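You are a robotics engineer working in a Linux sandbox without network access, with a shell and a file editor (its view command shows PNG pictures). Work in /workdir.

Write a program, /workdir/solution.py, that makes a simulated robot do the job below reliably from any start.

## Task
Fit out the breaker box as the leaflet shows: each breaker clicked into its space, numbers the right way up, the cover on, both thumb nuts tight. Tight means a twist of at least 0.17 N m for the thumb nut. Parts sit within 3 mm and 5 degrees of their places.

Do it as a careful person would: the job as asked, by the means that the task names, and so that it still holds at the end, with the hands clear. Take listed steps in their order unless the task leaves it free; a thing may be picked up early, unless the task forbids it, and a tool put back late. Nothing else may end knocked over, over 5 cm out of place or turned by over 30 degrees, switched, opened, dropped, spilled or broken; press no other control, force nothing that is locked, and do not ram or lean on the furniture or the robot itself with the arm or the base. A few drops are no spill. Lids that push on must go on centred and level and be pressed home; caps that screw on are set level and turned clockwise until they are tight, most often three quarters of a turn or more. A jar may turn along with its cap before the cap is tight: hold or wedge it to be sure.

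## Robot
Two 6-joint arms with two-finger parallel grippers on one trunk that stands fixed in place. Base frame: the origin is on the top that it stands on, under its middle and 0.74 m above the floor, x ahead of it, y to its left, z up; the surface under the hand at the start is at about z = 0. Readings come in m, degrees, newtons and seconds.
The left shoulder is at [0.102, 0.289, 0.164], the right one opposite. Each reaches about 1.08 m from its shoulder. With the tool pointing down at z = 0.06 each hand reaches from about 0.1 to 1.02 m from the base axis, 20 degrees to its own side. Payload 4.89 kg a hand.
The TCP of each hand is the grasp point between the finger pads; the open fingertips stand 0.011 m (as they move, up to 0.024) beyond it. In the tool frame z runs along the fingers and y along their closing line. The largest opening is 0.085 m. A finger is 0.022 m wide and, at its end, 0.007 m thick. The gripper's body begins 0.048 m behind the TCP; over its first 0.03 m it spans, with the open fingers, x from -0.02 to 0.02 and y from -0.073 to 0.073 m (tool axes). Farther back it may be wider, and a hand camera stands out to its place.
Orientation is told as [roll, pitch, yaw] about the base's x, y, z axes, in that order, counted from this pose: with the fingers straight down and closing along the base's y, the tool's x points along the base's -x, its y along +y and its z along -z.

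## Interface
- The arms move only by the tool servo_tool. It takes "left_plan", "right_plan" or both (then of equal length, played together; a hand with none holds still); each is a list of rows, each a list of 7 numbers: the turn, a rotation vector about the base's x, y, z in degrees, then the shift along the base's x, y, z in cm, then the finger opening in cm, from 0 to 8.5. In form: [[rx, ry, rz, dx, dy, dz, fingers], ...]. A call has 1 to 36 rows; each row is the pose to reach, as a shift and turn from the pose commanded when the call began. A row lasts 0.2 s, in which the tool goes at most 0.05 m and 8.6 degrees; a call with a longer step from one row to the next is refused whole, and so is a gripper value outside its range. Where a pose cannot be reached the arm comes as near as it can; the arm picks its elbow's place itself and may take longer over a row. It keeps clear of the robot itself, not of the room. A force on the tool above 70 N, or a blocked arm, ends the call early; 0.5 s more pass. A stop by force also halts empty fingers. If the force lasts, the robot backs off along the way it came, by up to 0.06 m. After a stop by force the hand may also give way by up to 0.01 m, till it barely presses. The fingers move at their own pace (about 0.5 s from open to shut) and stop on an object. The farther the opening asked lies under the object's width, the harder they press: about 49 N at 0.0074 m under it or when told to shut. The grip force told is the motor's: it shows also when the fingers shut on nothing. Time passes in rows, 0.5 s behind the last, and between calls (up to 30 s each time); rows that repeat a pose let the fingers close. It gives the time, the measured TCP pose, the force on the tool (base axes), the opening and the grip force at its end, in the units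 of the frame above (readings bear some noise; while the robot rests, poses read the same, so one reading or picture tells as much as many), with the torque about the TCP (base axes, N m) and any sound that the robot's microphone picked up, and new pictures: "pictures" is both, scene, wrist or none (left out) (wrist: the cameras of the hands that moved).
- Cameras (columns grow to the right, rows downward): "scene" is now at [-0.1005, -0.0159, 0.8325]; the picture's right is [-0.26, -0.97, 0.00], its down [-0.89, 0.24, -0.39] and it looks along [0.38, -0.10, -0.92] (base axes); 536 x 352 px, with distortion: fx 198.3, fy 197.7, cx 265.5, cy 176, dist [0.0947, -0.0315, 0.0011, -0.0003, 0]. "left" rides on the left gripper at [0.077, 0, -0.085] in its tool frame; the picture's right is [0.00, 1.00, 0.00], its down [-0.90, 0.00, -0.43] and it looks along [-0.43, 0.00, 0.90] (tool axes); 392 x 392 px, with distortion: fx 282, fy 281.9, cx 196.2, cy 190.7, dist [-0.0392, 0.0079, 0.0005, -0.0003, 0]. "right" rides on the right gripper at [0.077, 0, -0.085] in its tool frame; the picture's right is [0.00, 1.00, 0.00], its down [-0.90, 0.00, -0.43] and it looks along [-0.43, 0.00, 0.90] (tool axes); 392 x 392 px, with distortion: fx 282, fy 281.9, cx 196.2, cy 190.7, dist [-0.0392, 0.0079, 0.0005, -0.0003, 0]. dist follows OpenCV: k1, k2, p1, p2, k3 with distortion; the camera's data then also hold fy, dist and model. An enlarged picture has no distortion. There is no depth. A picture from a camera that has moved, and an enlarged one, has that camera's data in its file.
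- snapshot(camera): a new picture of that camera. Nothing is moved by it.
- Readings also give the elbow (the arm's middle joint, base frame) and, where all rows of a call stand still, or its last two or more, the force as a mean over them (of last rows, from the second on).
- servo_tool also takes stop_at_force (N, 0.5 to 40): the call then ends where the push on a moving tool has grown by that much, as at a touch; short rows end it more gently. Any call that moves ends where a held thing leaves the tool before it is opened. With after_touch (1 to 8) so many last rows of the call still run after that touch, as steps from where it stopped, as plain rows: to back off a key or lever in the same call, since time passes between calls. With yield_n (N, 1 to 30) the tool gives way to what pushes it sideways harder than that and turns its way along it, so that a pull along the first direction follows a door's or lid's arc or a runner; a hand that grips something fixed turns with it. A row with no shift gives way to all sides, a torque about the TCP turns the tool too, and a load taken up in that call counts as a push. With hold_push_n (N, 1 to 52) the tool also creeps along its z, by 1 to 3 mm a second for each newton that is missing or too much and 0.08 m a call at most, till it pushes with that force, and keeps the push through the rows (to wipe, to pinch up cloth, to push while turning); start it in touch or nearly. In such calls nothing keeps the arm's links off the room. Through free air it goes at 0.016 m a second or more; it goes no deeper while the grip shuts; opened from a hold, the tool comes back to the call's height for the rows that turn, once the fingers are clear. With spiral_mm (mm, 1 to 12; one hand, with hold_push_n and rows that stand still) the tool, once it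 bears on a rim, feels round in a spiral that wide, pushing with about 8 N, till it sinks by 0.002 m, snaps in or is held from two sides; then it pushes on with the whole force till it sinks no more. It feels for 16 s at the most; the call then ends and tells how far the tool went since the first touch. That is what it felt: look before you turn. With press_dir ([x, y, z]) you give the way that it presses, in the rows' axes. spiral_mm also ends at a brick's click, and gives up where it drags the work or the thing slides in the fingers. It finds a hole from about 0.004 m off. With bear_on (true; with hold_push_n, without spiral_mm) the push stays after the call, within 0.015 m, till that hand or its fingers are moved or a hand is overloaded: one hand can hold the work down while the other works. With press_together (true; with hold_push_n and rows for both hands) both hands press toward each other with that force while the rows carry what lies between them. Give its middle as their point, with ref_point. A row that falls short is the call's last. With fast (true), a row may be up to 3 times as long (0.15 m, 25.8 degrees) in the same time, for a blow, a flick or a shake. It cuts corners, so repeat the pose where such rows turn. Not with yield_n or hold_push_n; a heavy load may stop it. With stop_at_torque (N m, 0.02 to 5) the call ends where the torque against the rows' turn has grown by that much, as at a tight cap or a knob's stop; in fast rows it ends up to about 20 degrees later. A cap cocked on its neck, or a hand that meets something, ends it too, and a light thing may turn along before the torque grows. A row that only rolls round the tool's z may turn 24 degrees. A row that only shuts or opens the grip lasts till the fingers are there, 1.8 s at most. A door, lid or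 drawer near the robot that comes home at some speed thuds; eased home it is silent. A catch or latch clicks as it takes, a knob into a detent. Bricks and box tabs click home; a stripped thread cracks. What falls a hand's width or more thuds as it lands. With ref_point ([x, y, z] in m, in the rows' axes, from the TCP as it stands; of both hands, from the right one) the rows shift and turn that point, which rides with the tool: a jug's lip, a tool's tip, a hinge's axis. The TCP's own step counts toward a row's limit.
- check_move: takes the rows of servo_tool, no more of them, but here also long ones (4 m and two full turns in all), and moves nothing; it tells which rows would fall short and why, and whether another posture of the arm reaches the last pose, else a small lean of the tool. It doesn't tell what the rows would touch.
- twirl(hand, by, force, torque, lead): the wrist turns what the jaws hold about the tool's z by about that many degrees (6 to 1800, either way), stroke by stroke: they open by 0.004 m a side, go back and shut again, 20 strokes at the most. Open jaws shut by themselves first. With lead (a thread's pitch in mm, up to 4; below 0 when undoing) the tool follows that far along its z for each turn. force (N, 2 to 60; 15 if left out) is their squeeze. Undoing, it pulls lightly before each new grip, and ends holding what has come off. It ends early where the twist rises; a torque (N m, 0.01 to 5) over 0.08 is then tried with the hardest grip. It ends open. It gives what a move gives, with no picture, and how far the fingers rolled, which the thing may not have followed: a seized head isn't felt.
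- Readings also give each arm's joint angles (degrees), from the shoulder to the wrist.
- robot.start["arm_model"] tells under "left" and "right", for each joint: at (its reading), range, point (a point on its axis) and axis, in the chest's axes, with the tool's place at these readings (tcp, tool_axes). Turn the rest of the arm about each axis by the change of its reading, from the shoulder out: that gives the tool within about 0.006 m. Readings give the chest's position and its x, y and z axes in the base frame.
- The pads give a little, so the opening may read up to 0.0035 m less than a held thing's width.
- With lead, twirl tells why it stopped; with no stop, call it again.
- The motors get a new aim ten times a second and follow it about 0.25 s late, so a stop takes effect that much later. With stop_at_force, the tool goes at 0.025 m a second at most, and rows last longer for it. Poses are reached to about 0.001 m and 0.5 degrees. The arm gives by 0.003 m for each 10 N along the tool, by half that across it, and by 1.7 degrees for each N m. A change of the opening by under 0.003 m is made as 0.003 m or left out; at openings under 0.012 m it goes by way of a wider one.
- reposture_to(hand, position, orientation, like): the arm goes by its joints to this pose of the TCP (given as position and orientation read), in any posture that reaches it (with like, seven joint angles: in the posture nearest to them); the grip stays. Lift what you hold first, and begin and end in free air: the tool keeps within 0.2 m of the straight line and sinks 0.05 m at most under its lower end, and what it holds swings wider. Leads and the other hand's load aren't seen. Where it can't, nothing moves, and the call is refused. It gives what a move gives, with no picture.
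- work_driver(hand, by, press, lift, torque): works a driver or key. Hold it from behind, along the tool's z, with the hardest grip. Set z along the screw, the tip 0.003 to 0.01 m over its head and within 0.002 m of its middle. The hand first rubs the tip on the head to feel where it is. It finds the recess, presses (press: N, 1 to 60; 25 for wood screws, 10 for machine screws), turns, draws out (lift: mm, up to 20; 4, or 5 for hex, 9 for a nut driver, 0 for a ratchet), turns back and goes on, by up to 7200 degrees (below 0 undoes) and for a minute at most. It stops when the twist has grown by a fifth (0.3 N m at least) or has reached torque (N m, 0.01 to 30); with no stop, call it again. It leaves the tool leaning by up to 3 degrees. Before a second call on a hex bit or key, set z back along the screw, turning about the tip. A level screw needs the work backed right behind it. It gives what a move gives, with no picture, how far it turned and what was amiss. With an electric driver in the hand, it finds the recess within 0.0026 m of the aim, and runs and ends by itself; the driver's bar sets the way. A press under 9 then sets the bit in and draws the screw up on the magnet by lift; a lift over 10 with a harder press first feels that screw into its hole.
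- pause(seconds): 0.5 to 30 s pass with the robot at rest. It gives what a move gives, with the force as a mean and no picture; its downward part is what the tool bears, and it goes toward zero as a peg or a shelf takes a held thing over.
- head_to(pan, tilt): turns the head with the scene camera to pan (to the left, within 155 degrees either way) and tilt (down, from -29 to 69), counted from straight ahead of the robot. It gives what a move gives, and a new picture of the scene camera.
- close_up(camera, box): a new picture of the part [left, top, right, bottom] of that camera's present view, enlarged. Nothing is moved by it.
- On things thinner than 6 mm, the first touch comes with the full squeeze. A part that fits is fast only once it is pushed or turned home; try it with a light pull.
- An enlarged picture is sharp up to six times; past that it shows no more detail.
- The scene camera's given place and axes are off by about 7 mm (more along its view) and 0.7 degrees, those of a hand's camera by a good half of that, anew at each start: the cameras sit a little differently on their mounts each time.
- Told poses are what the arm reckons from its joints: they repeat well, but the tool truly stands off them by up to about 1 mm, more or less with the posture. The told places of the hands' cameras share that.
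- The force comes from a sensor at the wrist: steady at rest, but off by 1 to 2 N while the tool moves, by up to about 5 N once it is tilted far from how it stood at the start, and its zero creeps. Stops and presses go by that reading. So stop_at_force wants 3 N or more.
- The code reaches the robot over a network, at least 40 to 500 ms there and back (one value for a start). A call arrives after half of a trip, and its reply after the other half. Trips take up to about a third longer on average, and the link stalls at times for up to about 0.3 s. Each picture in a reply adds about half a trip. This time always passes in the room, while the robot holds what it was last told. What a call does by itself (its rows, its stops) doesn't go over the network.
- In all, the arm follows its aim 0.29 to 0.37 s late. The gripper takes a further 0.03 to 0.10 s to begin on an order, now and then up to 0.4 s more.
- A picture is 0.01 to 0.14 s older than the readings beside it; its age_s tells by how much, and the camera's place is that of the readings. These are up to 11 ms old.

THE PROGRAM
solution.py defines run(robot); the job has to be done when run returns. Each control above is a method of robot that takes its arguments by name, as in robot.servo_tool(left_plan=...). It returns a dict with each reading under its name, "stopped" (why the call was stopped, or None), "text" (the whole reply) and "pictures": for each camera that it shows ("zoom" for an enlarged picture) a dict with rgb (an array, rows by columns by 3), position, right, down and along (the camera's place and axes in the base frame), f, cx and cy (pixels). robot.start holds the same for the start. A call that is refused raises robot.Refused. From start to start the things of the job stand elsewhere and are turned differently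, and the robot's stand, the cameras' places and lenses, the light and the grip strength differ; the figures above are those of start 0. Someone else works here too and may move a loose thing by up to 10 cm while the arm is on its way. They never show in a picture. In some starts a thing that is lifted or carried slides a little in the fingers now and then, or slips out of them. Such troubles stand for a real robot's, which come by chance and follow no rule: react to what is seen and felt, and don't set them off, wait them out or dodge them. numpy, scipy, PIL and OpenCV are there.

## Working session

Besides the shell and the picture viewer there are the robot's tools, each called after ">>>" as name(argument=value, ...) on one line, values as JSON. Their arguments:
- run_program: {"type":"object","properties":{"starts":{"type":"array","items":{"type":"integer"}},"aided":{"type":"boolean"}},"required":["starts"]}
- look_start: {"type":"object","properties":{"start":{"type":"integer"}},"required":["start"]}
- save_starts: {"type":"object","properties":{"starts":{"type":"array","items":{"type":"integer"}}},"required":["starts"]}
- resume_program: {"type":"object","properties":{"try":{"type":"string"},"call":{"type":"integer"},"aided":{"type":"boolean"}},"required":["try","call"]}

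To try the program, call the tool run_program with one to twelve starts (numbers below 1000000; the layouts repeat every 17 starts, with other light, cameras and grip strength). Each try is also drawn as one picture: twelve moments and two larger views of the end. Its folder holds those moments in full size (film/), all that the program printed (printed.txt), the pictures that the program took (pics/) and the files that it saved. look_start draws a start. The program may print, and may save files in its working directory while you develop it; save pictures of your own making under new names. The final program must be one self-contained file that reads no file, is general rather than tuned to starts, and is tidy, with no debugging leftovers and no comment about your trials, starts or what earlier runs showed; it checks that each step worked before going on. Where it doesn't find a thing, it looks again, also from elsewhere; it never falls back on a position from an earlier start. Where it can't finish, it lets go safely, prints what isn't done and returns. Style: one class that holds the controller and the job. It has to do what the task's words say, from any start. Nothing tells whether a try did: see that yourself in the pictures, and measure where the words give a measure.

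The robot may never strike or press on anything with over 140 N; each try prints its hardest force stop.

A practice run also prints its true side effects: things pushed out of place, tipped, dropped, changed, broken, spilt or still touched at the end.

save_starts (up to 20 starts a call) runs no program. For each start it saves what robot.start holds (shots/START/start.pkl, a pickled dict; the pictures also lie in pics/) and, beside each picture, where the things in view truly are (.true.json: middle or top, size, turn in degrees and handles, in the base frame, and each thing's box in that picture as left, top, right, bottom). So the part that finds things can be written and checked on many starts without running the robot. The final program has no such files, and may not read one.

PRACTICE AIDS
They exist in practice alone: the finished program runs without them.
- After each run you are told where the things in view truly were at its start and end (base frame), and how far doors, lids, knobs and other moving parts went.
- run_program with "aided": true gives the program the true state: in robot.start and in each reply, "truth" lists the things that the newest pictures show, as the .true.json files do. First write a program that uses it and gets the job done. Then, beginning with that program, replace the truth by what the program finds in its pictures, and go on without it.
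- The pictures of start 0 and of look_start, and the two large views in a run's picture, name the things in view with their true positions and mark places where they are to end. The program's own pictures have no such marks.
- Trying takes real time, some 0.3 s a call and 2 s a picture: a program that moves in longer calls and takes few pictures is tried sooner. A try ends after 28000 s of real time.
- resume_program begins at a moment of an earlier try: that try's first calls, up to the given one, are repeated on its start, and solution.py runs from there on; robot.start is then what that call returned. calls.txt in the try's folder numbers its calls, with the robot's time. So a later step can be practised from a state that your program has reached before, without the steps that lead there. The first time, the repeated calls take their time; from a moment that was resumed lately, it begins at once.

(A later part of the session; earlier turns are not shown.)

```bash
cd /workdir; cat src/40_fit.py src/50_find.py
```

```text
    # ------------------------------------------------------------------ fitting models to pictures

    def visible_marks(self, model, pose, view, others):
        """The model's marks that a view shows, each put on the side of its bevel that draws the edge."""
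        marks, eye = model.marks, self.eye(view)[:3, 3]
        points = self.carry(pose, marks[:, :3])
        toward = self.unit(eye - points) @ pose[:3, :3]
        first, second = (marks[:, 6:9] * toward).sum(1), (marks[:, 9:12] * toward).sum(1)
        pixels = self.project(view, points)[0]
        shown = (np.maximum(first, second) > 0.1) & (pixels > 4).all(1) & (pixels < view.size - 5).all(1)
        shown &= abs((marks[:, 3:6] * toward).sum(1)) < 0.93
        for solids, margin in ((self.placed(pose, model.solids), -0.0004), (others, 0.0005), (view.robot, 0.002)):
            shown[shown] = ~self.hidden(eye, points[shown], solids, margin)
        share = np.where(np.minimum(first, second) > 0.15, 0.5, (first > second) == (first + second > 0))[:, None]
        marks = marks.copy()
        marks[:, :3] -= marks[:, 12:13] * (share * marks[:, 6:9] + (1 - share) * marks[:, 9:12])
        return marks[shown]

    def match(self, marks, pose, view, reach):
        """For each mark: the nearest clear edge across it within reach, the way across, and its weight."""
        points = self.carry(pose, marks[:, :3])
        pixels, depth = self.project(view, points)
        along = self.unit(self.project(view, points + 1e-4 * marks[:, 3:6] @ pose[:3, :3].T)[0] - pixels)
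        across = along[:, ::-1] * [1, -1]
        span = max(2.0, reach * view.focal / np.median(depth))
        offsets = np.arange(-np.ceil(span) - 1, np.ceil(span) + 1.1, 0.5)
        grid = (pixels[:, None, None] + offsets[:, None, None] * across[:, None, None]
                + np.array([[-1.5], [0], [1.5]]) * along[:, None, None])
        tones = self.sample(view.tone, grid).mean(2)
        slopes = tones[:, 2:] - tones[:, :-2]
        strength = np.linalg.norm(slopes, axis=2)
        left, middle, right = strength[:, :-2], strength[:, 1:-1], strength[:, 2:]
        peaks = (middle >= left) & (middle > right) & (slopes[:, 1:-1, 0] * marks[:, 13:] >= 0)
        merit = peaks * middle / (middle + 0.2 * span) * np.exp(-(offsets[2:-2] / span) ** 2)
        best = (np.arange(len(marks)), merit.argmax(1))
        left, middle, right = left[best], middle[best], right[best]
        found = offsets[2:-2][best[1]] + 0.25 * (left - right) / np.minimum(left + right - 2 * middle, -1e-6)
        weight = peaks[best] * np.clip((middle - 0.08) / 0.25, 0, 1)
        return pixels + np.clip(found, -span - 1, span + 1)[:, None] * across, across, weight, span

    def fit(self, model, pose, views, spread, reaches, others=None, camera=None, axes=np.eye(3)):
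        """Moves a model onto the edges in the views; with a camera given, its mount is adjusted too.

        `spread` is how far off the pose may be: mm along and degrees about the given axes.
        Gives the pose, the share of its marks that lie on an edge, and how many marks were seen.
        """
        others = self.table if others is None else others
        pivot = model.marks[:, :3].mean(0)
        start = pose @ self.frame(pivot)
        basis = np.eye(12)
        basis[:3, :3] = basis[3:6, 3:6] = axes
        firmness = basis * np.r_[spread, [5, 5, 5, 0.7, 0.7, 0.7] if camera else [1e-6] * 6] ** -2.0 @ basis.T
        scale = np.tile(np.repeat([0.001, np.pi / 180], 3), 2)
        nominal = np.eye(4) if camera in (None, self.head) else self.CAMERA_MOUNT
        support, count = 0.0, 0
        for step, reach in enumerate(reaches):
            if step % 3 == 0:
                shown = [(view, self.visible_marks(model, pose, view, others)) for view in views]
                shown = [(view, marks) for view, marks in shown if len(marks)]
            matches = [self.match(marks, pose, view, reach / 1000) for view, marks in shown]
            for _ in range(3):
                centre = pose @ self.frame(pivot)
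                shift, turn = self.difference(start, centre)
                slip, twist = self.difference(np.eye(4), np.linalg.inv(nominal) @ (camera.mount if camera else nominal))
                normal = firmness.copy()
                pull = -firmness @ np.r_[shift * 1000, turn, slip * 1000, twist]
                support, count = 0.0, 0
                for (view, marks), (found, across, weight, span) in zip(shown, matches):
                    eye, points = self.eye(view), self.carry(pose, marks[:, :3])
                    local = (points - eye[:3, 3]) @ eye[:3, :3]
                    flat = local[:, :2] / local[:, 2:]
                    error = ((view.focal * flat + view.centre - found) * across).sum(1)
                    slope = np.column_stack([across, -(across * flat).sum(1)]) * view.focal / local[:, 2:]
                    push = slope @ eye[:3, :3].T
                    rows = np.hstack([push, self.cross(points - centre[:3, 3], push),
                                      (view.camera is camera) * np.hstack([-slope, self.cross(slope, local)])]) * scale
                    trust = weight / (1 + (error / max(0.6, span / 4)) ** 2)
                    normal += rows.T @ (rows * trust[:, None])
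                    pull -= rows.T @ (error * trust)
                    tolerance = np.maximum(1.0, 0.0007 * view.focal / local[:, 2])
                    support, count = support + (weight * (abs(error) < tolerance)).sum(), count + len(marks)
                change = np.linalg.solve(normal, pull)
                pose = (self.frame(centre[:3, 3] + change[:3] / 1000, change[3:6])
                        @ self.shifted(pose, -centre[:3, 3]))
                if camera:
                    camera.mount = camera.mount @ self.frame(change[6:9] / 1000, change[9:])
        return pose, support / max(count, 1), count

    def evidence(self, view, known, blur):
        """Maps of a view's colours and edge directions, blank where the robot or a known thing is in the way."""
        eye = self.eye(view)
        pixels = np.dstack(np.meshgrid(*(np.arange(1, size, 3) for size in view.size)))
        rays = np.dstack([(pixels - view.centre) / view.focal, np.ones(pixels.shape[:2])]) @ eye[:3, :3].T
        ground = (eye[:3, 3] + rays * (0.012 - eye[2, 3]) / np.minimum(rays[..., 2:], -0.05)).reshape(-1, 3)
        covered = self.hidden(eye[:3, 3], ground, np.vstack([view.robot, known]), 0.001).reshape(pixels.shape[:2])
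        clear = cv2.resize((~covered).astype(np.float32), tuple(view.size))[..., None]
        width = blur * view.focal / eye[2, 3]
        smooth = cv2.GaussianBlur(view.colours, (0, 0), max(0.5, width / 3))
        down, right = np.gradient(smooth, axis=(0, 1))
        twice = np.dstack([(right ** 2 - down ** 2).sum(2), 2 * (right * down).sum(2)])
        edges = twice / (np.linalg.norm(twice, axis=2, keepdims=True) + (0.1 / max(2.0, width)) ** 2)
        return view.tints * clear, cv2.GaussianBlur(edges, (0, 0), width / 1.5) * (0.3 + 0.7 * clear)

    def rate(self, model, poses, view, maps, marks=None):
        """How well each of many poses agrees with a view's colours or, given marks, with its edges."""
        into = (np.linalg.inv(self.eye(view)) @ poses).astype(np.float32)
        turns, shifts = np.swapaxes(into[:, :3, :3], 1, 2), into[:, None, :3, 3]
        rows = (model.spots if marks is None else marks).astype(np.float32)
        local = rows[:, :3] @ turns + shifts
        flat = local[..., :2] / np.maximum(local[..., 2:], 1e-3)
        pixels = np.clip(flat * np.float32(view.focal) + np.float32(view.centre) + 0.5, -1, view.size).astype(int)
        inside = ((pixels >= 0) & (pixels < view.size)).all(2)
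        u, v = np.minimum(pixels, view.size - 1).transpose(2, 0, 1)
        toward = -self.unit(shifts @ into[:, :3, :3])[:, 0]
        if marks is None:
            weight = np.maximum(toward @ rows[:, 3:6].T, 0) * rows[:, 7]
            value = maps[0][v, u, rows[:, 6].astype(int)]
        else:
            weight = np.maximum(toward @ rows[:, 6:9].T, toward @ rows[:, 9:12].T).clip(0, 0.6)
            way = rows[:, 3:6] @ turns
            x, y = self.unit(way[..., :2] - flat * way[..., 2:]).transpose(2, 0, 1)
            value = maps[1][v, u, 0] * (y * y - x * x) - 2 * maps[1][v, u, 1] * x * y
        return (value * weight * inside).sum(1) / (weight.sum(1) + 1e-6)

    def search(self, model, views, maps, area, turns, step):
        """Poses of a model, turned in the given ways, in an area (x0, x1, y0, y1), best first."""
        def total(poses, marks=None):
            parts = np.array_split(poses, len(poses) // 4000 + 1)
            return sum(np.concatenate([self.rate(model, part, view, chart, marks) for part in parts])
                       for view, chart in zip(views, maps))

        def spread(turns, cells):
            poses = np.tile(np.array(turns), (len(cells), 1, 1, 1))
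            poses[:, :, :2, 3] += cells[:, None]
            return poses.reshape(-1, 4, 4)

        cells = np.dstack(np.meshgrid(np.arange(*area[:2], step), np.arange(*area[2:], step))).reshape(-1, 2)
        if len(cells) * len(turns) > 200000:
            promise = total(spread(turns[::len(turns) // 8 + 1], cells)).reshape(len(cells), -1).max(1)
            cells = cells[np.argsort(-promise)[:200000 // len(turns)]]
        poses = spread(turns, cells)
        scores = total(poses)
        best = np.argsort(-scores)[:16000]
        scores = scores[best] + 1.5 * total(poses[best], model.marks[::max(1, len(model.marks) // 110)])
        return poses[best][np.argsort(-scores)]

    # ------------------------------------------------------------------ finding the things

    def middle(self, thing):
        return self.carry(thing.pose, thing.model.middle)

    def lowest(self, model, pose):
        return self.carry(pose, model.marks[:, :3])[:, 2].min()

    def forget(self, *things):
        self.things = [thing for thing in self.things if not any(thing is other for other in things)]

    def loose(self, *kinds):
        """The known parts that are neither fitted nor held."""
        return [thing for thing in self.things if thing.kind in (kinds or self.PARTS) and thing.seat is None
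                and not any(arm.load and arm.load.thing is thing for arm in self.arms)]

    def missing(self, kinds):
        """The parts of these kinds whose whereabouts aren't known."""
        return [kind for kind in dict.fromkeys(kinds)
                for _ in range(self.PARTS.get(kind, 1) - sum(thing.kind == kind for thing in self.things))]

    def distinct(self, model, poses, count):
        """The first poses of a ranked list that differ from one another."""
        middles, left, chosen = poses[:, :3, :3] @ model.middle + poses[:, :3, 3], np.ones(len(poses), bool), []
        while left.any() and len(chosen) < count:
            first = left.argmax()
            chosen.append(poses[first])
            alike = poses[:, :3, 2] @ poses[first, :3, 2] > 0.94
            if model is not self.models["nut"]:
                alike &= abs(poses[:, :3, 1] @ poses[first, :3, 1]) > 0.94
            left &= ~(alike & (np.linalg.norm(middles - middles[first], axis=1) < 2.5 * model.step))
        return chosen

    def level(self, model, pose):
        """The nearest pose that has one of the model's faces flat, turned about the model's middle."""
        axis = abs(pose[2, :3]).argmax()
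        turn = Rotation.align_vectors([0, 0, 1], pose[:3, axis] * np.sign(pose[2, axis]))[0].as_rotvec(degrees=True)
        middle = self.carry(pose, model.middle)
        return self.frame(middle, turn) @ self.shifted(pose, -middle)

    def settled(self, model, pose):
        """A fitted pose put right: what is nearly level is level, and nothing lies under the table's top."""
        if self.apart(pose, self.level(model, pose))[1] < model.flat:
            pose = self.level(model, pose)
        return self.shifted(pose, (0, 0, max(0.0, -self.lowest(model, pose))))

    def detect(self, kinds, views, area):
        """Adds the best things of the listed kinds that the views show in an area, none inside another."""
        known, found, added = self.obstacles(), [], []
        for kind in sorted(set(kinds)):
            model = self.models[kind]
            maps = [self.evidence(view, known, model.step) for view in views]
            turns = [self.frame(turn=(0, 0, yaw)) @ rest for rest in model.rests for yaw in model.yaws]
            for pose in self.distinct(model, self.search(model, views, maps, area, turns, model.step),
                                      3 + 4 * kinds.count(kind)):
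                reaches = model.step * np.array([1100, 900, 700, 500, 350, 300])
                pose, support, count = self.fit(model, pose, views, model.spread, reaches, known)
                if count > 0.2 * len(model.marks):
                    colour = np.average([self.rate(model, pose[None], *seen)[0] for seen in zip(views, maps)], weights=[
                        1 + len(self.visible_marks(model, pose, view, known)) for view in views])
                    found.append((min(support + colour, 3 * support), kind, self.settled(model, pose)))
        wanted = list(kinds)
        for merit, kind, pose in sorted(found, key=lambda entry: -entry[0]):
            solids = self.placed(pose, self.models[kind].solids)
            if kind in wanted and merit > 1.15 and self.gap(solids, self.obstacles()[1:]) > -0.009:
                wanted.remove(kind)
                added.append(self.add(kind, pose))
                added[-1].merit = merit
        return added

    def overview(self, area, height=0.0):
        """A view of an area from the head, with both arms out of the way."""
        for arm in self.arms:
            self.park(arm)
        return self.picture(self.head, np.array(list(itertools.product(area[:2], area[2:], (0, height)))))

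    def nearer_arm(self, point):
        return self.arms[int(point[1] < 0)]

    def find(self, kinds, first):
        """Looks for the missing parts of these kinds all over the table: with the head, then with the hands."""
        areas = sorted(self.AREAS.values(), key=lambda area: area is not self.AREAS[first])
        searches = list(itertools.product((False, True), areas))
        if self.dropped is not None:
            searches.insert(0, (True, np.repeat(self.dropped[:2], 2) + [-0.2, 0.2, -0.2, 0.2]))
            self.dropped = None
        for thorough, area in searches:
            wanted = self.missing(kinds)
            if not wanted:
                return
            views = [self.overview(area)]
            guesses = self.detect(wanted, views, area)
            if thorough or sum(thing.kind in self.BREAKERS for thing in guesses) > 1:
                corners = [(area[0], area[2], 0), (area[1], area[3], 0)]
                points = np.array(corners if thorough else [self.middle(thing) for thing in guesses])
                centre = (points.min(0) + points.max(0)) / 2
                views += self.look(self.nearer_arm(centre), centre, 0.38, 3)
                self.forget(*guesses)
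                for _ in range(2):
                    self.detect(self.missing(kinds), views, area)

    def refit(self, thing, views):
        """Fits a part anew to close views. Tells whether they confirm it; None if they show too little of it."""
        model, others = thing.model, self.obstacles(thing)
        pose, support, count = self.fit(model, thing.pose, views, model.spread, (6, 5, 4, 3, 2, 1.5), others)
        if count < 0.25 * len(model.marks) * len(views):
            return None
        pose, support, _ = max((self.fit(model, guess, views, model.spread, (2, 1.5, 1.2), others)
                                for guess in (pose, pose @ model.twin)), key=lambda result: result[1])
        if support < 0.55:
            return False
        thing.pose = self.settled(model, pose)
        return True

    def close_views(self, arm, thing):
        size = np.linalg.norm(thing.model.solids[:, 12:14], axis=1).max()
        views = self.look(arm, self.middle(thing), 0.17 + 1.1 * size, 2)
        if not views:
            raise RuntimeError(f"the {arm.name} hand can't get a view of the {thing.kind}")
        return views

    def inspect(self, arm, thing):
        """Looks at a part and what lies around it from close by. Tells whether it is where it was thought to be."""
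        centre, views = self.middle(thing), self.close_views(arm, thing)
        nearby = [other for other in self.loose() if np.linalg.norm(self.middle(other) - centre) < 0.15]
        verdicts = [(other, self.refit(other, views)) for other in nearby]
        gone = [other for other, verdict in verdicts if verdict is False or (verdict is None and other is thing)]
        self.forget(*gone)
        self.detect([other.kind for other in gone], views, np.repeat(centre[:2], 2) + [-0.13, 0.13, -0.13, 0.13])
        thing.inspected = arm
        return not any(other is thing for other in gone)

    # ------------------------------------------------------------------ keeping track of the box

    def fitted(self):
        return [thing for thing in self.things if thing.seat is not None]

    def assembly(self):
        """The box with all that has been fitted, as one model, and the solids of everything else."""
        parts = [(np.eye(4), self.box.model)] + [(thing.seat, thing.model) for thing in self.fitted()]
        held = [self.placed(self.tool(arm) @ arm.load.pose, arm.load.thing.model.solids)
                for arm in self.arms if arm.load]
        return self.joined(parts), np.vstack([self.obstacles(self.box, *self.fitted()), *held])

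    def move_box(self, pose):
        self.box.pose = pose
        for thing in self.fitted():
            thing.pose = pose @ thing.seat

    def seek_box(self, views, reach, turn):
        """The best rough pose of the box within some distance and degrees of where it was."""
        model, others = self.assembly()
        maps = [self.evidence(view, others, 0.008) for view in views]
        level = self.shifted(self.box.pose, self.box.pose[:3, 3] * [-1, -1, 0])
        area = np.repeat(self.box.pose[:2, 3], 2) + reach * np.array([-1, 1, -1, 1])
        turns = [self.frame(turn=(0, 0, yaw)) @ level for yaw in range(-turn, turn + 1, 2)]
        return self.search(model, views, maps, area, turns, 0.003 + reach / 40)[0]

    def calibrate(self, arm):
        """Measures the box and the mount of a hand's camera together, from views all round."""
        views = self.look(arm, self.box.pose[:3, 3] + [0, 0, 0.02], 0.29, 5, sight_angle=15, tool_angle=55)
        for last in (len(views), 1) if len(views) > 2 else ():
            arm.mount = self.CAMERA_MOUNT.copy()
            pose, support, _ = self.fit(self.box.model, self.seek_box(views[-last:], 0.025, 4), views,
                                        (15, 15, 3, 0.3, 0.3, 3), (11, 9, 7, 5, 4, 3, 2, 1.5, 1.5), camera=arm)
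            if support > 0.74:
                self.move_box(self.frame(pose[:3, 3], (0, 0, np.degrees(np.arctan2(pose[1, 0], pose[0, 0])))))
                return True
        arm.mount = self.CAMERA_MOUNT.copy()
        return False

    def calibrate_head(self, rough):
        """Corrects the head camera's pose by the box, which it saw at a rough pose and the hands have measured."""
        view = self.overview(self.AREAS["middle"])
        eye = self.eye(view)
        seen, true = (self.unit(pose[:3, 3] - eye[:3, 3]) @ eye[:3, :3] for pose in (rough, self.box.pose))
        self.head.mount = self.frame(turn=np.degrees(self.cross(seen, true)))
        if self.fit(self.box.model, self.box.pose, [view], [0.01] * 6, (6, 5, 4, 3, 2, 2), camera=self.head)[1] < 0.7:
            self.head.mount = np.eye(4)

    def check_box(self, view):
        """Brings the box's pose up to date from one view of a hand."""
        model, others = self.assembly()
        pose, support, _ = self.fit(model, self.box.pose, [view], (2, 2, 0.02, 0.002, 0.002, 1), (3, 2, 1.5, 1.2),
                                    others)
        if support < 0.55:
            pose, support, _ = self.fit(model, self.seek_box([view], 0.11, 40), [view], (8, 8, 0.02, 0.002, 0.002, 3),
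                                        (8, 6, 4, 3, 2, 1.5), others)
        if support < 0.55:
            raise RuntimeError("the box isn't in sight")
        self.move_box(pose)

    def survey(self):
        """Finds the leaflet, the box and the parts, and calibrates the cameras."""
        for arm in self.arms:
            self.draw_in(arm)
        for (pan, tilt), name in itertools.product(((0, 66), (0, 60), (15, 63)), ("middle", "left", "right")):
            self.turn_head(pan, tilt)
            self.forget(*self.things)
            self.detect(["leaflet"], [self.overview((0.3, 0.7, -0.35, 0.35), 0.3)], (0.3, 0.65, -0.3, 0.3))
            for self.box in self.detect(["box"], [self.overview(self.AREAS[name])], self.AREAS[name]):
                rough = self.box.pose
                if all(self.calibrate(arm) for arm in self.arms[::-1]):
                    self.calibrate_head(rough)
                    self.find(["cover", "nut"], "right")
                    self.find(self.BREAKERS, "left")
                    return self.map_table()
        raise RuntimeError("the box wasn't found")

    def map_table(self):
        """Notes how far the table surely reaches, and where the boards under the parts make it uneven."""
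        points = np.vstack([self.carry(thing.pose, thing.model.marks[:, :3]) for thing in self.things]
                           + [arm.base + [0, 0.06 * np.sign(arm.base[1]), 0] for arm in self.arms])
        self.surface = np.column_stack([points.min(0), points.max(0)])[:2].ravel() + [0.04, -0.01, 0.04, -0.04]
        if self.loose(*self.BREAKERS):
            points = np.vstack([self.carry(thing.pose, thing.model.marks[:, :3])
                                for thing in self.loose(*self.BREAKERS)]) * 1000
            low, high = points.min(0) - 10, points.max(0) + 10
            self.uneven.append(self.blocks([(low[0], high[0], low[1], high[1], 0, 9)]))
        for cover in self.loose("cover"):
            floor = self.shifted(cover.pose, (0, 0, -cover.pose[2, 3]))
            rack = self.blocks([(-110, 110, -147, 88, 0, 9), (-72, -58, -80, 80, 0, 21), (58, 72, -80, 80, 0, 21)])
            self.furniture = np.vstack([self.furniture, self.placed(floor, rack)])
```

```bash
cd /workdir; cat src/60_grasp.py src/70_handle.py
```

```text
    # ------------------------------------------------------------------ planning grasps

    def grasp(self, tip, lean, spin, width, cost, home=False):
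        """A way to hold a thing: the tool's pose in its frame, from the place of the fingertips (mm).

        The tool comes from above, spun about its own axis and then leant by a rotation vector.
        With a `home` grasp the thing can be put into its place.
        """
        pose = (self.frame(np.array(tip) / 1000, lean) @ self.frame(turn=(0, 0, spin)) @ self.TOOL_DOWN
                @ self.frame((0, 0, -self.fingertip(width / 1000))))
        return Record(pose=pose, width=width / 1000, cost=cost, home=home)

    def breaker_grasps(self, half):
        """By the ends of the nose or of the body, or by the sides; never on the toggle."""
        grasps = []
        for spin, lean in itertools.product((0, 180), np.arange(-180, 180, 7.5)):
            sine, cosine = np.sin(np.radians(lean)), np.cos(np.radians(lean))
            depth = np.sign(lean) * max(5 - half + 11 * abs(cosine), -9)
            if abs(lean) <= 120:
                grasps += [self.grasp((depth, 0, 47 + 11 * abs(sine)), (0, lean, 0), spin, 44,
                                      0.6 * abs(sine), lean == 0),
                           self.grasp((depth, 0, 27 - 7 * cosine), (0, lean, 0), spin, 76, 0.1)]
            grasps.append(self.grasp((0, 0, 26), (lean, 0, 0), spin + 90, 2 * half, 0.4))
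        return grasps

    def cover_grasps(self):
        return [self.grasp((x, 0, 2.8), (0, 0, 0), spin, 3, 0, True) for x in (-123.5, 123.5) for spin in (90, 270)]

    def nut_grasps(self):
        """Across the knurl: from above, or aslant with a corner of the pads so that they stay off the table."""
        grasps = []
        for spin in range(0, 360, 15):
            grasps.append(self.grasp((0, 0, 4.5), (0, 0, 0), spin, 25, 0, True))
            spun = self.frame(turn=(0, 0, spin))
            for lean, aside in itertools.product(range(-165, 181, 15), (-7.5, 0, 7.5)):
                axis = lean * spun[:3, 1]
                tip = self.carry(self.frame((0, 0, 11), axis) @ spun, np.array([aside, 0, -2.5]))
                grasps.append(self.grasp(tip, axis, spin, 25, 0.3 + abs(aside) / 30))
        return grasps

    def access(self, arm, tool, width, obstacles):
        """How the open hand gets to a tool pose along its z and away upward; None if it can't."""
        if tool[2, 2] > -0.35:
            return None
        poses = [tool @ self.frame((0, 0, -back)) for back in (0, 0.02, self.HOVER)]
        postures = [self.inverse(arm, pose) for pose in poses + [self.shifted(tool, (0, 0, self.HOVER))]]
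        if any(angles is None for angles in postures) or np.ptp(postures, axis=0).max() > 1:
            return None
        neighbour = self.parked_body(self.other(arm))
        for spare in (0.016, 0.008):
            opening, least = min(self.WIDE, width + spare), 0.008
            for angles, span in zip(postures + postures[:1], (opening, opening, opening, width, width)):
                hand, own = self.room(arm, angles, span, obstacles, neighbour=neighbour)
                least = min(least, hand if own > self.SELF_GAP else -1)
                if least < 0.002:
                    break
            else:
                ease = min(least, (opening - width) / 2)
                return Record(opening=opening, hover=postures[2], above=postures[3], cost=0.6 - 75 * ease)
        return None

    def holds(self, arm, thing, pose, home=False):
        """The grasps by which an arm can take a thing at a pose, best first, each with its access."""
        obstacles, now, choices = self.obstacles(thing), self.angles(arm), []
        for grasp in thing.model.grasps:
            tool = pose @ grasp.pose
            way = self.access(arm, tool, grasp.width, obstacles) if grasp.home or not home else None
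            if way:
                effort = 0.03 * np.linalg.norm(way.hover - now) + 0.5 * (1 + tool[2, 2])
                choices.append((grasp.cost + way.cost + effort, grasp, way))
        return [choice[1:] for choice in sorted(choices, key=lambda choice: choice[0])]

    def direct(self, arm, thing, pose, seats):
        """The easiest grasp that takes a thing from a pose to one of its seats, with that seat; or None."""
        obstacles, choices = self.obstacles(thing, *self.fitted()), []
        for (order, seat), (grasp, way) in itertools.product(enumerate(seats), self.holds(arm, thing, pose, True)):
            angles = self.inverse(arm, self.box.pose @ seat @ grasp.pose)
            if angles is not None:
                wish = {"cover": order, "nut": abs(angles[5])}.get(thing.kind, 0)
                choices.append((way.cost + 0.1 * abs(angles - way.above).max() + wish, grasp, seat))
        for _, grasp, seat in sorted(choices, key=lambda choice: choice[0]):
            if self.access(arm, self.box.pose @ seat @ grasp.pose, grasp.width, obstacles):
                return grasp, seat
        return None

    def free_spots(self, thing):
        """Some points on the bare table, the roomiest and nearest first, where a thing can be set down."""
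        solids = np.vstack([self.obstacles(thing)[1:], self.mast, *(self.parked_body(arm)[:1] for arm in self.arms),
                            *self.uneven])
        spots, size = [], np.linalg.norm(thing.model.solids[:, 12:14], axis=1).max()
        for x, y in itertools.product(np.arange(*self.surface[:2], 0.02), np.arange(*self.surface[2:], 0.02)):
            space = self.gap(self.capsule((x, y, 0), (x, y, 0.1), size)[None], solids, 0.05)
            if space > 0.012:
                space += self.gap(self.capsule((x, y, 0.24), (x, y, 0.3), 0.15)[None], solids, 0.05)
                spots.append((np.linalg.norm(self.middle(thing)[:2] - (x, y)) - 4 * space, x, y))
        chosen = []
        for _, x, y in sorted(spots):
            if all(np.hypot(x - other[0], y - other[1]) > 0.05 for other in chosen):
                chosen.append((x, y, 0))
        return chosen[:4]

    def set_downs(self, arm, thing, pose, rest, spots, holds=None):
        """Yields grasps with poses on free spots, resting in the given way, that an arm can bring a thing to."""
        obstacles, choices = self.obstacles(thing), []
        for grasp, way in holds or self.holds(arm, thing, pose):
            for (order, spot), yaw in itertools.product(enumerate(spots), range(0, 360, 30)):
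                place = self.frame(spot, (0, 0, yaw)) @ rest
                tool = place @ grasp.pose
                angles = self.inverse(arm, tool) if tool[2, 2] < -0.35 else None
                if angles is not None:
                    cost = grasp.cost + way.cost + 1 + (tool[2, 2] + (pose @ grasp.pose)[2, 2]) / 2
                    choices.append((cost + 0.05 * order + 0.08 * np.linalg.norm(angles - way.hover), grasp, place))
        for _, grasp, place in sorted(choices, key=lambda choice: choice[0])[:800]:
            way = self.access(arm, place @ grasp.pose, grasp.width, obstacles)
            if way and way.cost < 0.35:
                yield grasp, place

    def resting(self, thing):
        """The thing at the origin, lying level on the face that it now lies on."""
        pose = self.level(thing.model, thing.pose)
        return self.shifted(pose, [*-self.carry(pose, thing.model.middle)[:2], -self.lowest(thing.model, pose)])

    def plan(self, things, seats):
        """The next move toward seating one of some like parts: to its seat, upright, or to where there is room."""
        pairs = sorted(itertools.product(self.arms, things), key=lambda pair: (
            pair[1].failures, pair[0] is not self.nearer_arm(self.middle(pair[1])), pair[1].inspected is None))
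        for arm, thing in pairs:
            found = self.direct(arm, thing, thing.pose, seats) if thing.pose[2, 2] > 0.96 else None
            if found:
                return Record(arm=arm, thing=thing, grasp=found[0], seat=found[1], place=None)

        def seatable(thing, pose):
            return any(self.direct(arm, thing, pose, seats) for arm in self.arms)

        def raisable(thing, pose):
            return any(self.set_downs(self.nearer_arm(pose[:3, 3]), thing, pose, np.eye(4), [pose[:3, 3] * [1, 1, 0]]))

        blockers = sorted((other for other in self.loose(*self.BREAKERS) if not any(other is t for t in things)),
                          key=lambda other: min(self.apart(other.pose, thing.pose)[0] for thing in things))
        moves = [(arm, thing, np.eye(4), seatable) for arm, thing in pairs]
        moves += [(arm, thing, self.resting(thing), raisable) for arm, thing in pairs]
        moves += [(arm, other, rest, lambda *_: True) for other in blockers if not other.moved
                  for rest in (np.eye(4), self.resting(other)) for arm in self.arms]
        for arm, thing, rest, useful in moves:
            options = self.set_downs(arm, thing, thing.pose, rest, self.free_spots(thing))
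            for grasp, place in itertools.islice(options, 24):
                if useful(thing, place):
                    return Record(arm=arm, thing=thing, grasp=grasp, seat=None, place=place)
        return None

    # ------------------------------------------------------------------ handling the parts

    def holding(self, arm):
        width = arm.load.grasp.width
        return max(width - 0.005, 0.0012) < self.reading(arm, "opening") < width + 0.003

    def pick(self, arm, thing, grasp):
        """Takes a part, after a last look at it from just above, and lifts it."""
        way = self.access(arm, thing.pose @ grasp.pose, grasp.width, self.obstacles(thing))
        if way is None:
            raise RuntimeError(f"the way to the {thing.kind} isn't free")
        arm.grip = way.opening
        self.travel(arm, way.hover)
        view, others = self.picture(arm), self.obstacles(thing)
        pose, support, count = self.fit(thing.model, thing.pose, [view], (1, 1, 0.3, 0.2, 0.2, 1), (2.5, 2, 1.5), others)
        if count > 20 and (support < 0.45 or self.apart(pose, thing.pose)[0] > 0.003):
            raise RuntimeError(f"the {thing.kind} has been moved")
        goal = thing.pose @ grasp.pose
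        if self.slide(arm, goal, stop_at_force=7):
            if self.apart(self.tool(arm), goal)[0] > 0.006:
                raise RuntimeError(f"a finger met something on its way to the {thing.kind}")
            self.slide(arm, arm.aim @ self.frame((0, 0, -0.004)))
        self.set_grip(arm, 0)
        pose = np.linalg.inv(self.tool(arm)) @ thing.pose
        arm.load = Record(thing=thing, grasp=grasp, pose=self.between_pads(pose, grasp), origin=thing.pose)
        if not self.holding(arm):
            arm.load, arm.grip = None, way.opening
            raise RuntimeError(f"the fingers missed the {thing.kind}")
        above = self.shifted(arm.aim, (0, 0, self.HOVER))
        if self.slide(arm, self.shifted(arm.aim, (0, 0, 0.015)), step=0.004, stop_at_force=14) and self.holding(arm):
            self.let_go(arm)
            raise RuntimeError(f"the {thing.kind} is stuck")
        self.slide(arm, above, step=0.015)
        self.check_load(arm, self.picture(arm))

    def between_pads(self, pose, grasp):
        """A thing's pose in the tool once the pads have centred and squared it."""
        ideal = np.linalg.inv(grasp.pose)
        shift, turn = self.difference(ideal, pose)
        return self.frame(ideal[:3, 3] + shift * [1, 0, 1], turn * [0, 1, 0]) @ self.shifted(ideal, -ideal[:3, 3])

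    def check_load(self, arm, view):
        """Measures how the load sits in the fingers, where it may have slid along the pads or turned between them."""
        load, tool = arm.load, self.tool(arm)
        if not self.holding(arm):
            raise RuntimeError(f"the {load.thing.kind} has slipped out")

        def refit(pose, reaches):
            return self.fit(load.thing.model, tool @ pose, [view], load.thing.model.slack, reaches, axes=tool[:3, :3])

        best = refit(load.pose, (2.5, 2, 1.5, 1.2, 1, 1))
        if best[1] < 0.65:
            slips = [self.frame((x, 0, z), (0, turn, 0)) @ load.pose for x, z, turn in
                     itertools.product((-0.005, 0, 0.005), (0, 0.005), (-16, -8, 0, 8, 16))]
            best = max([best] + [refit(pose, (4, 3, 2, 1.5, 1, 1)) for pose in slips], key=lambda result: result[1])
        if best[1] > 0.45:
            load.pose = np.linalg.inv(tool) @ best[0]

    def let_go(self, arm, spare=0.012):
        """Opens the fingers and draws them back along their length."""
        load = arm.load
        load.thing.pose, load.thing.inspected = self.tool(arm) @ load.pose, None
        self.set_grip(arm, load.grasp.width + spare)
        arm.load = None
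        self.slide(arm, arm.aim @ self.frame((0, 0, -self.HOVER)), step=0.02)

    def set_down(self, arm, place):
        """Stands the load on the table at a pose, feeling for the touch."""
        def tool(height):
            return self.shifted(place @ np.linalg.inv(arm.load.pose), (0, 0, height))

        self.travel(arm, self.inverse(arm, tool(0.04)))
        self.check_load(arm, self.picture(arm))
        self.slide(arm, tool(0.018))
        self.slide(arm, tool(-0.006), step=0.003, stop_at_force=4)
        arm.load.thing.moved = True
        self.let_go(arm)

    def line_up(self, arm, seat, height):
        """Brings the load over its seat in the box, by pictures of both. Gives the tool's pose when it is home."""
        def home():
            return self.box.pose @ seat @ np.linalg.inv(arm.load.pose)

        for _ in range(4):
            self.travel(arm, self.inverse(arm, self.shifted(home(), (0, 0, height))))
            view = self.picture(arm)
            self.check_load(arm, view)
            self.check_box(view)
            distance, angle = self.apart(arm.aim, self.shifted(home(), (0, 0, height)))
            if distance < 0.004 and angle < 3:
                return home()
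        raise RuntimeError(f"the {arm.load.thing.kind} can't be lined up with its place")

    def height_over(self, arm, home):
        return self.tool(arm)[2, 3] - home[2, 3]

    def nudges(self):
        """Small shifts along and across the box to try, in turn, when a part lands on an edge."""
        steps = [(0, 0), (0.8, 0), (-0.8, 0), (0, 1.2), (0, -1.2), (1.6, 0), (-1.6, 0), (0, 2.4), (0, -2.4)]
        return [self.box.pose[:3, :2] @ step / 1000 for step in steps]

    def feel_down(self, arm, goal, clear, force):
        """Moves to a height over a pose, then down till the load touches. Gives the height that is left."""
        self.slide(arm, self.shifted(goal, (0, 0, clear)))
        self.slide(arm, self.shifted(goal, (0, 0, -0.003)), step=0.003, stop_at_force=force)
        return self.height_over(arm, goal)

    def ease_up(self, arm):
        self.slide(arm, self.shifted(arm.aim, (0, 0, 0.004)))

    def plug_breaker(self, arm, seat):
        """Lowers a breaker between its neighbours onto the bus and presses it. Tells whether it has clicked."""
        home, clear = self.line_up(arm, seat, 0.08), 0.068
        for nudge in self.nudges():
            clear = self.feel_down(arm, self.shifted(home, nudge), clear, 8) + 0.004
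            if clear < 0.009:
                break
            self.ease_up(arm)
        else:
            return False
        touch = self.tool(arm)
        for depth in (0.006, 0.010, 0.014, 0.017):
            if "snap" not in self.heard:
                self.slide(arm, self.shifted(touch, (0, 0, -depth)), step=0.002)
        self.slide(arm, self.tool(arm))
        return "snap" in self.heard

    def lay_cover(self, arm, seat):
        """Lowers the cover, the held end first so that the slot finds its way along the breakers."""
        home, clear = self.line_up(arm, seat, 0.04), 0.022
        tab = self.carry(home @ arm.load.pose, arm.load.grasp.pose[:3, 3] * [1, 0, 0])
        hinge = self.unit(self.cross(self.box.pose[:3, 3] - tab, np.array([0, 0, 1.0])))
        slanted = self.frame(tab, 2 * hinge) @ self.shifted(home, -tab)
        for nudge in self.nudges():
            if self.feel_down(arm, self.shifted(slanted, nudge), clear, 4) < 0.003:
                self.slide(arm, self.shifted(home, nudge), stop_at_force=6)
                return True
            self.slide(arm, self.shifted(arm.aim, (0, 0, clear - self.height_over(arm, slanted))))
        return False

    def screw_nut(self, arm, seat):
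        """Sets a nut on its stud, where it sinks deeper than with its rim on the tip, and turns it till it is tight."""
        home = self.line_up(arm, seat, 0.03)
        on_tip = self.feel_down(arm, home @ self.frame((0, 0.0055, 0)), 0.014, 4)
        self.ease_up(arm)
        if self.feel_down(arm, home, on_tip + 0.004, 4) > on_tip - 0.0014:
            self.play(arm, [arm.aim] * 3, hold_push_n=6, spiral_mm=4)
            arm.aim = self.tool(arm)
        if not 0.002 < self.height_over(arm, home) < on_tip - 0.0014:
            return False
        rolled, stop = 0, None
        while not stop and rolled < 3000:
            reply = self.call("twirl", hand=arm.name, by=720, force=15, torque=self.NUT_TORQUE, lead=1)
            rolled, stop = rolled + max(100, reply["fingers rolled"]), reply["stopped"]
        arm.aim = self.tool(arm)
        if "torque asked" not in (stop or ""):
            self.let_go(arm)
            raise RuntimeError("the nut doesn't get tight")
        return True
```

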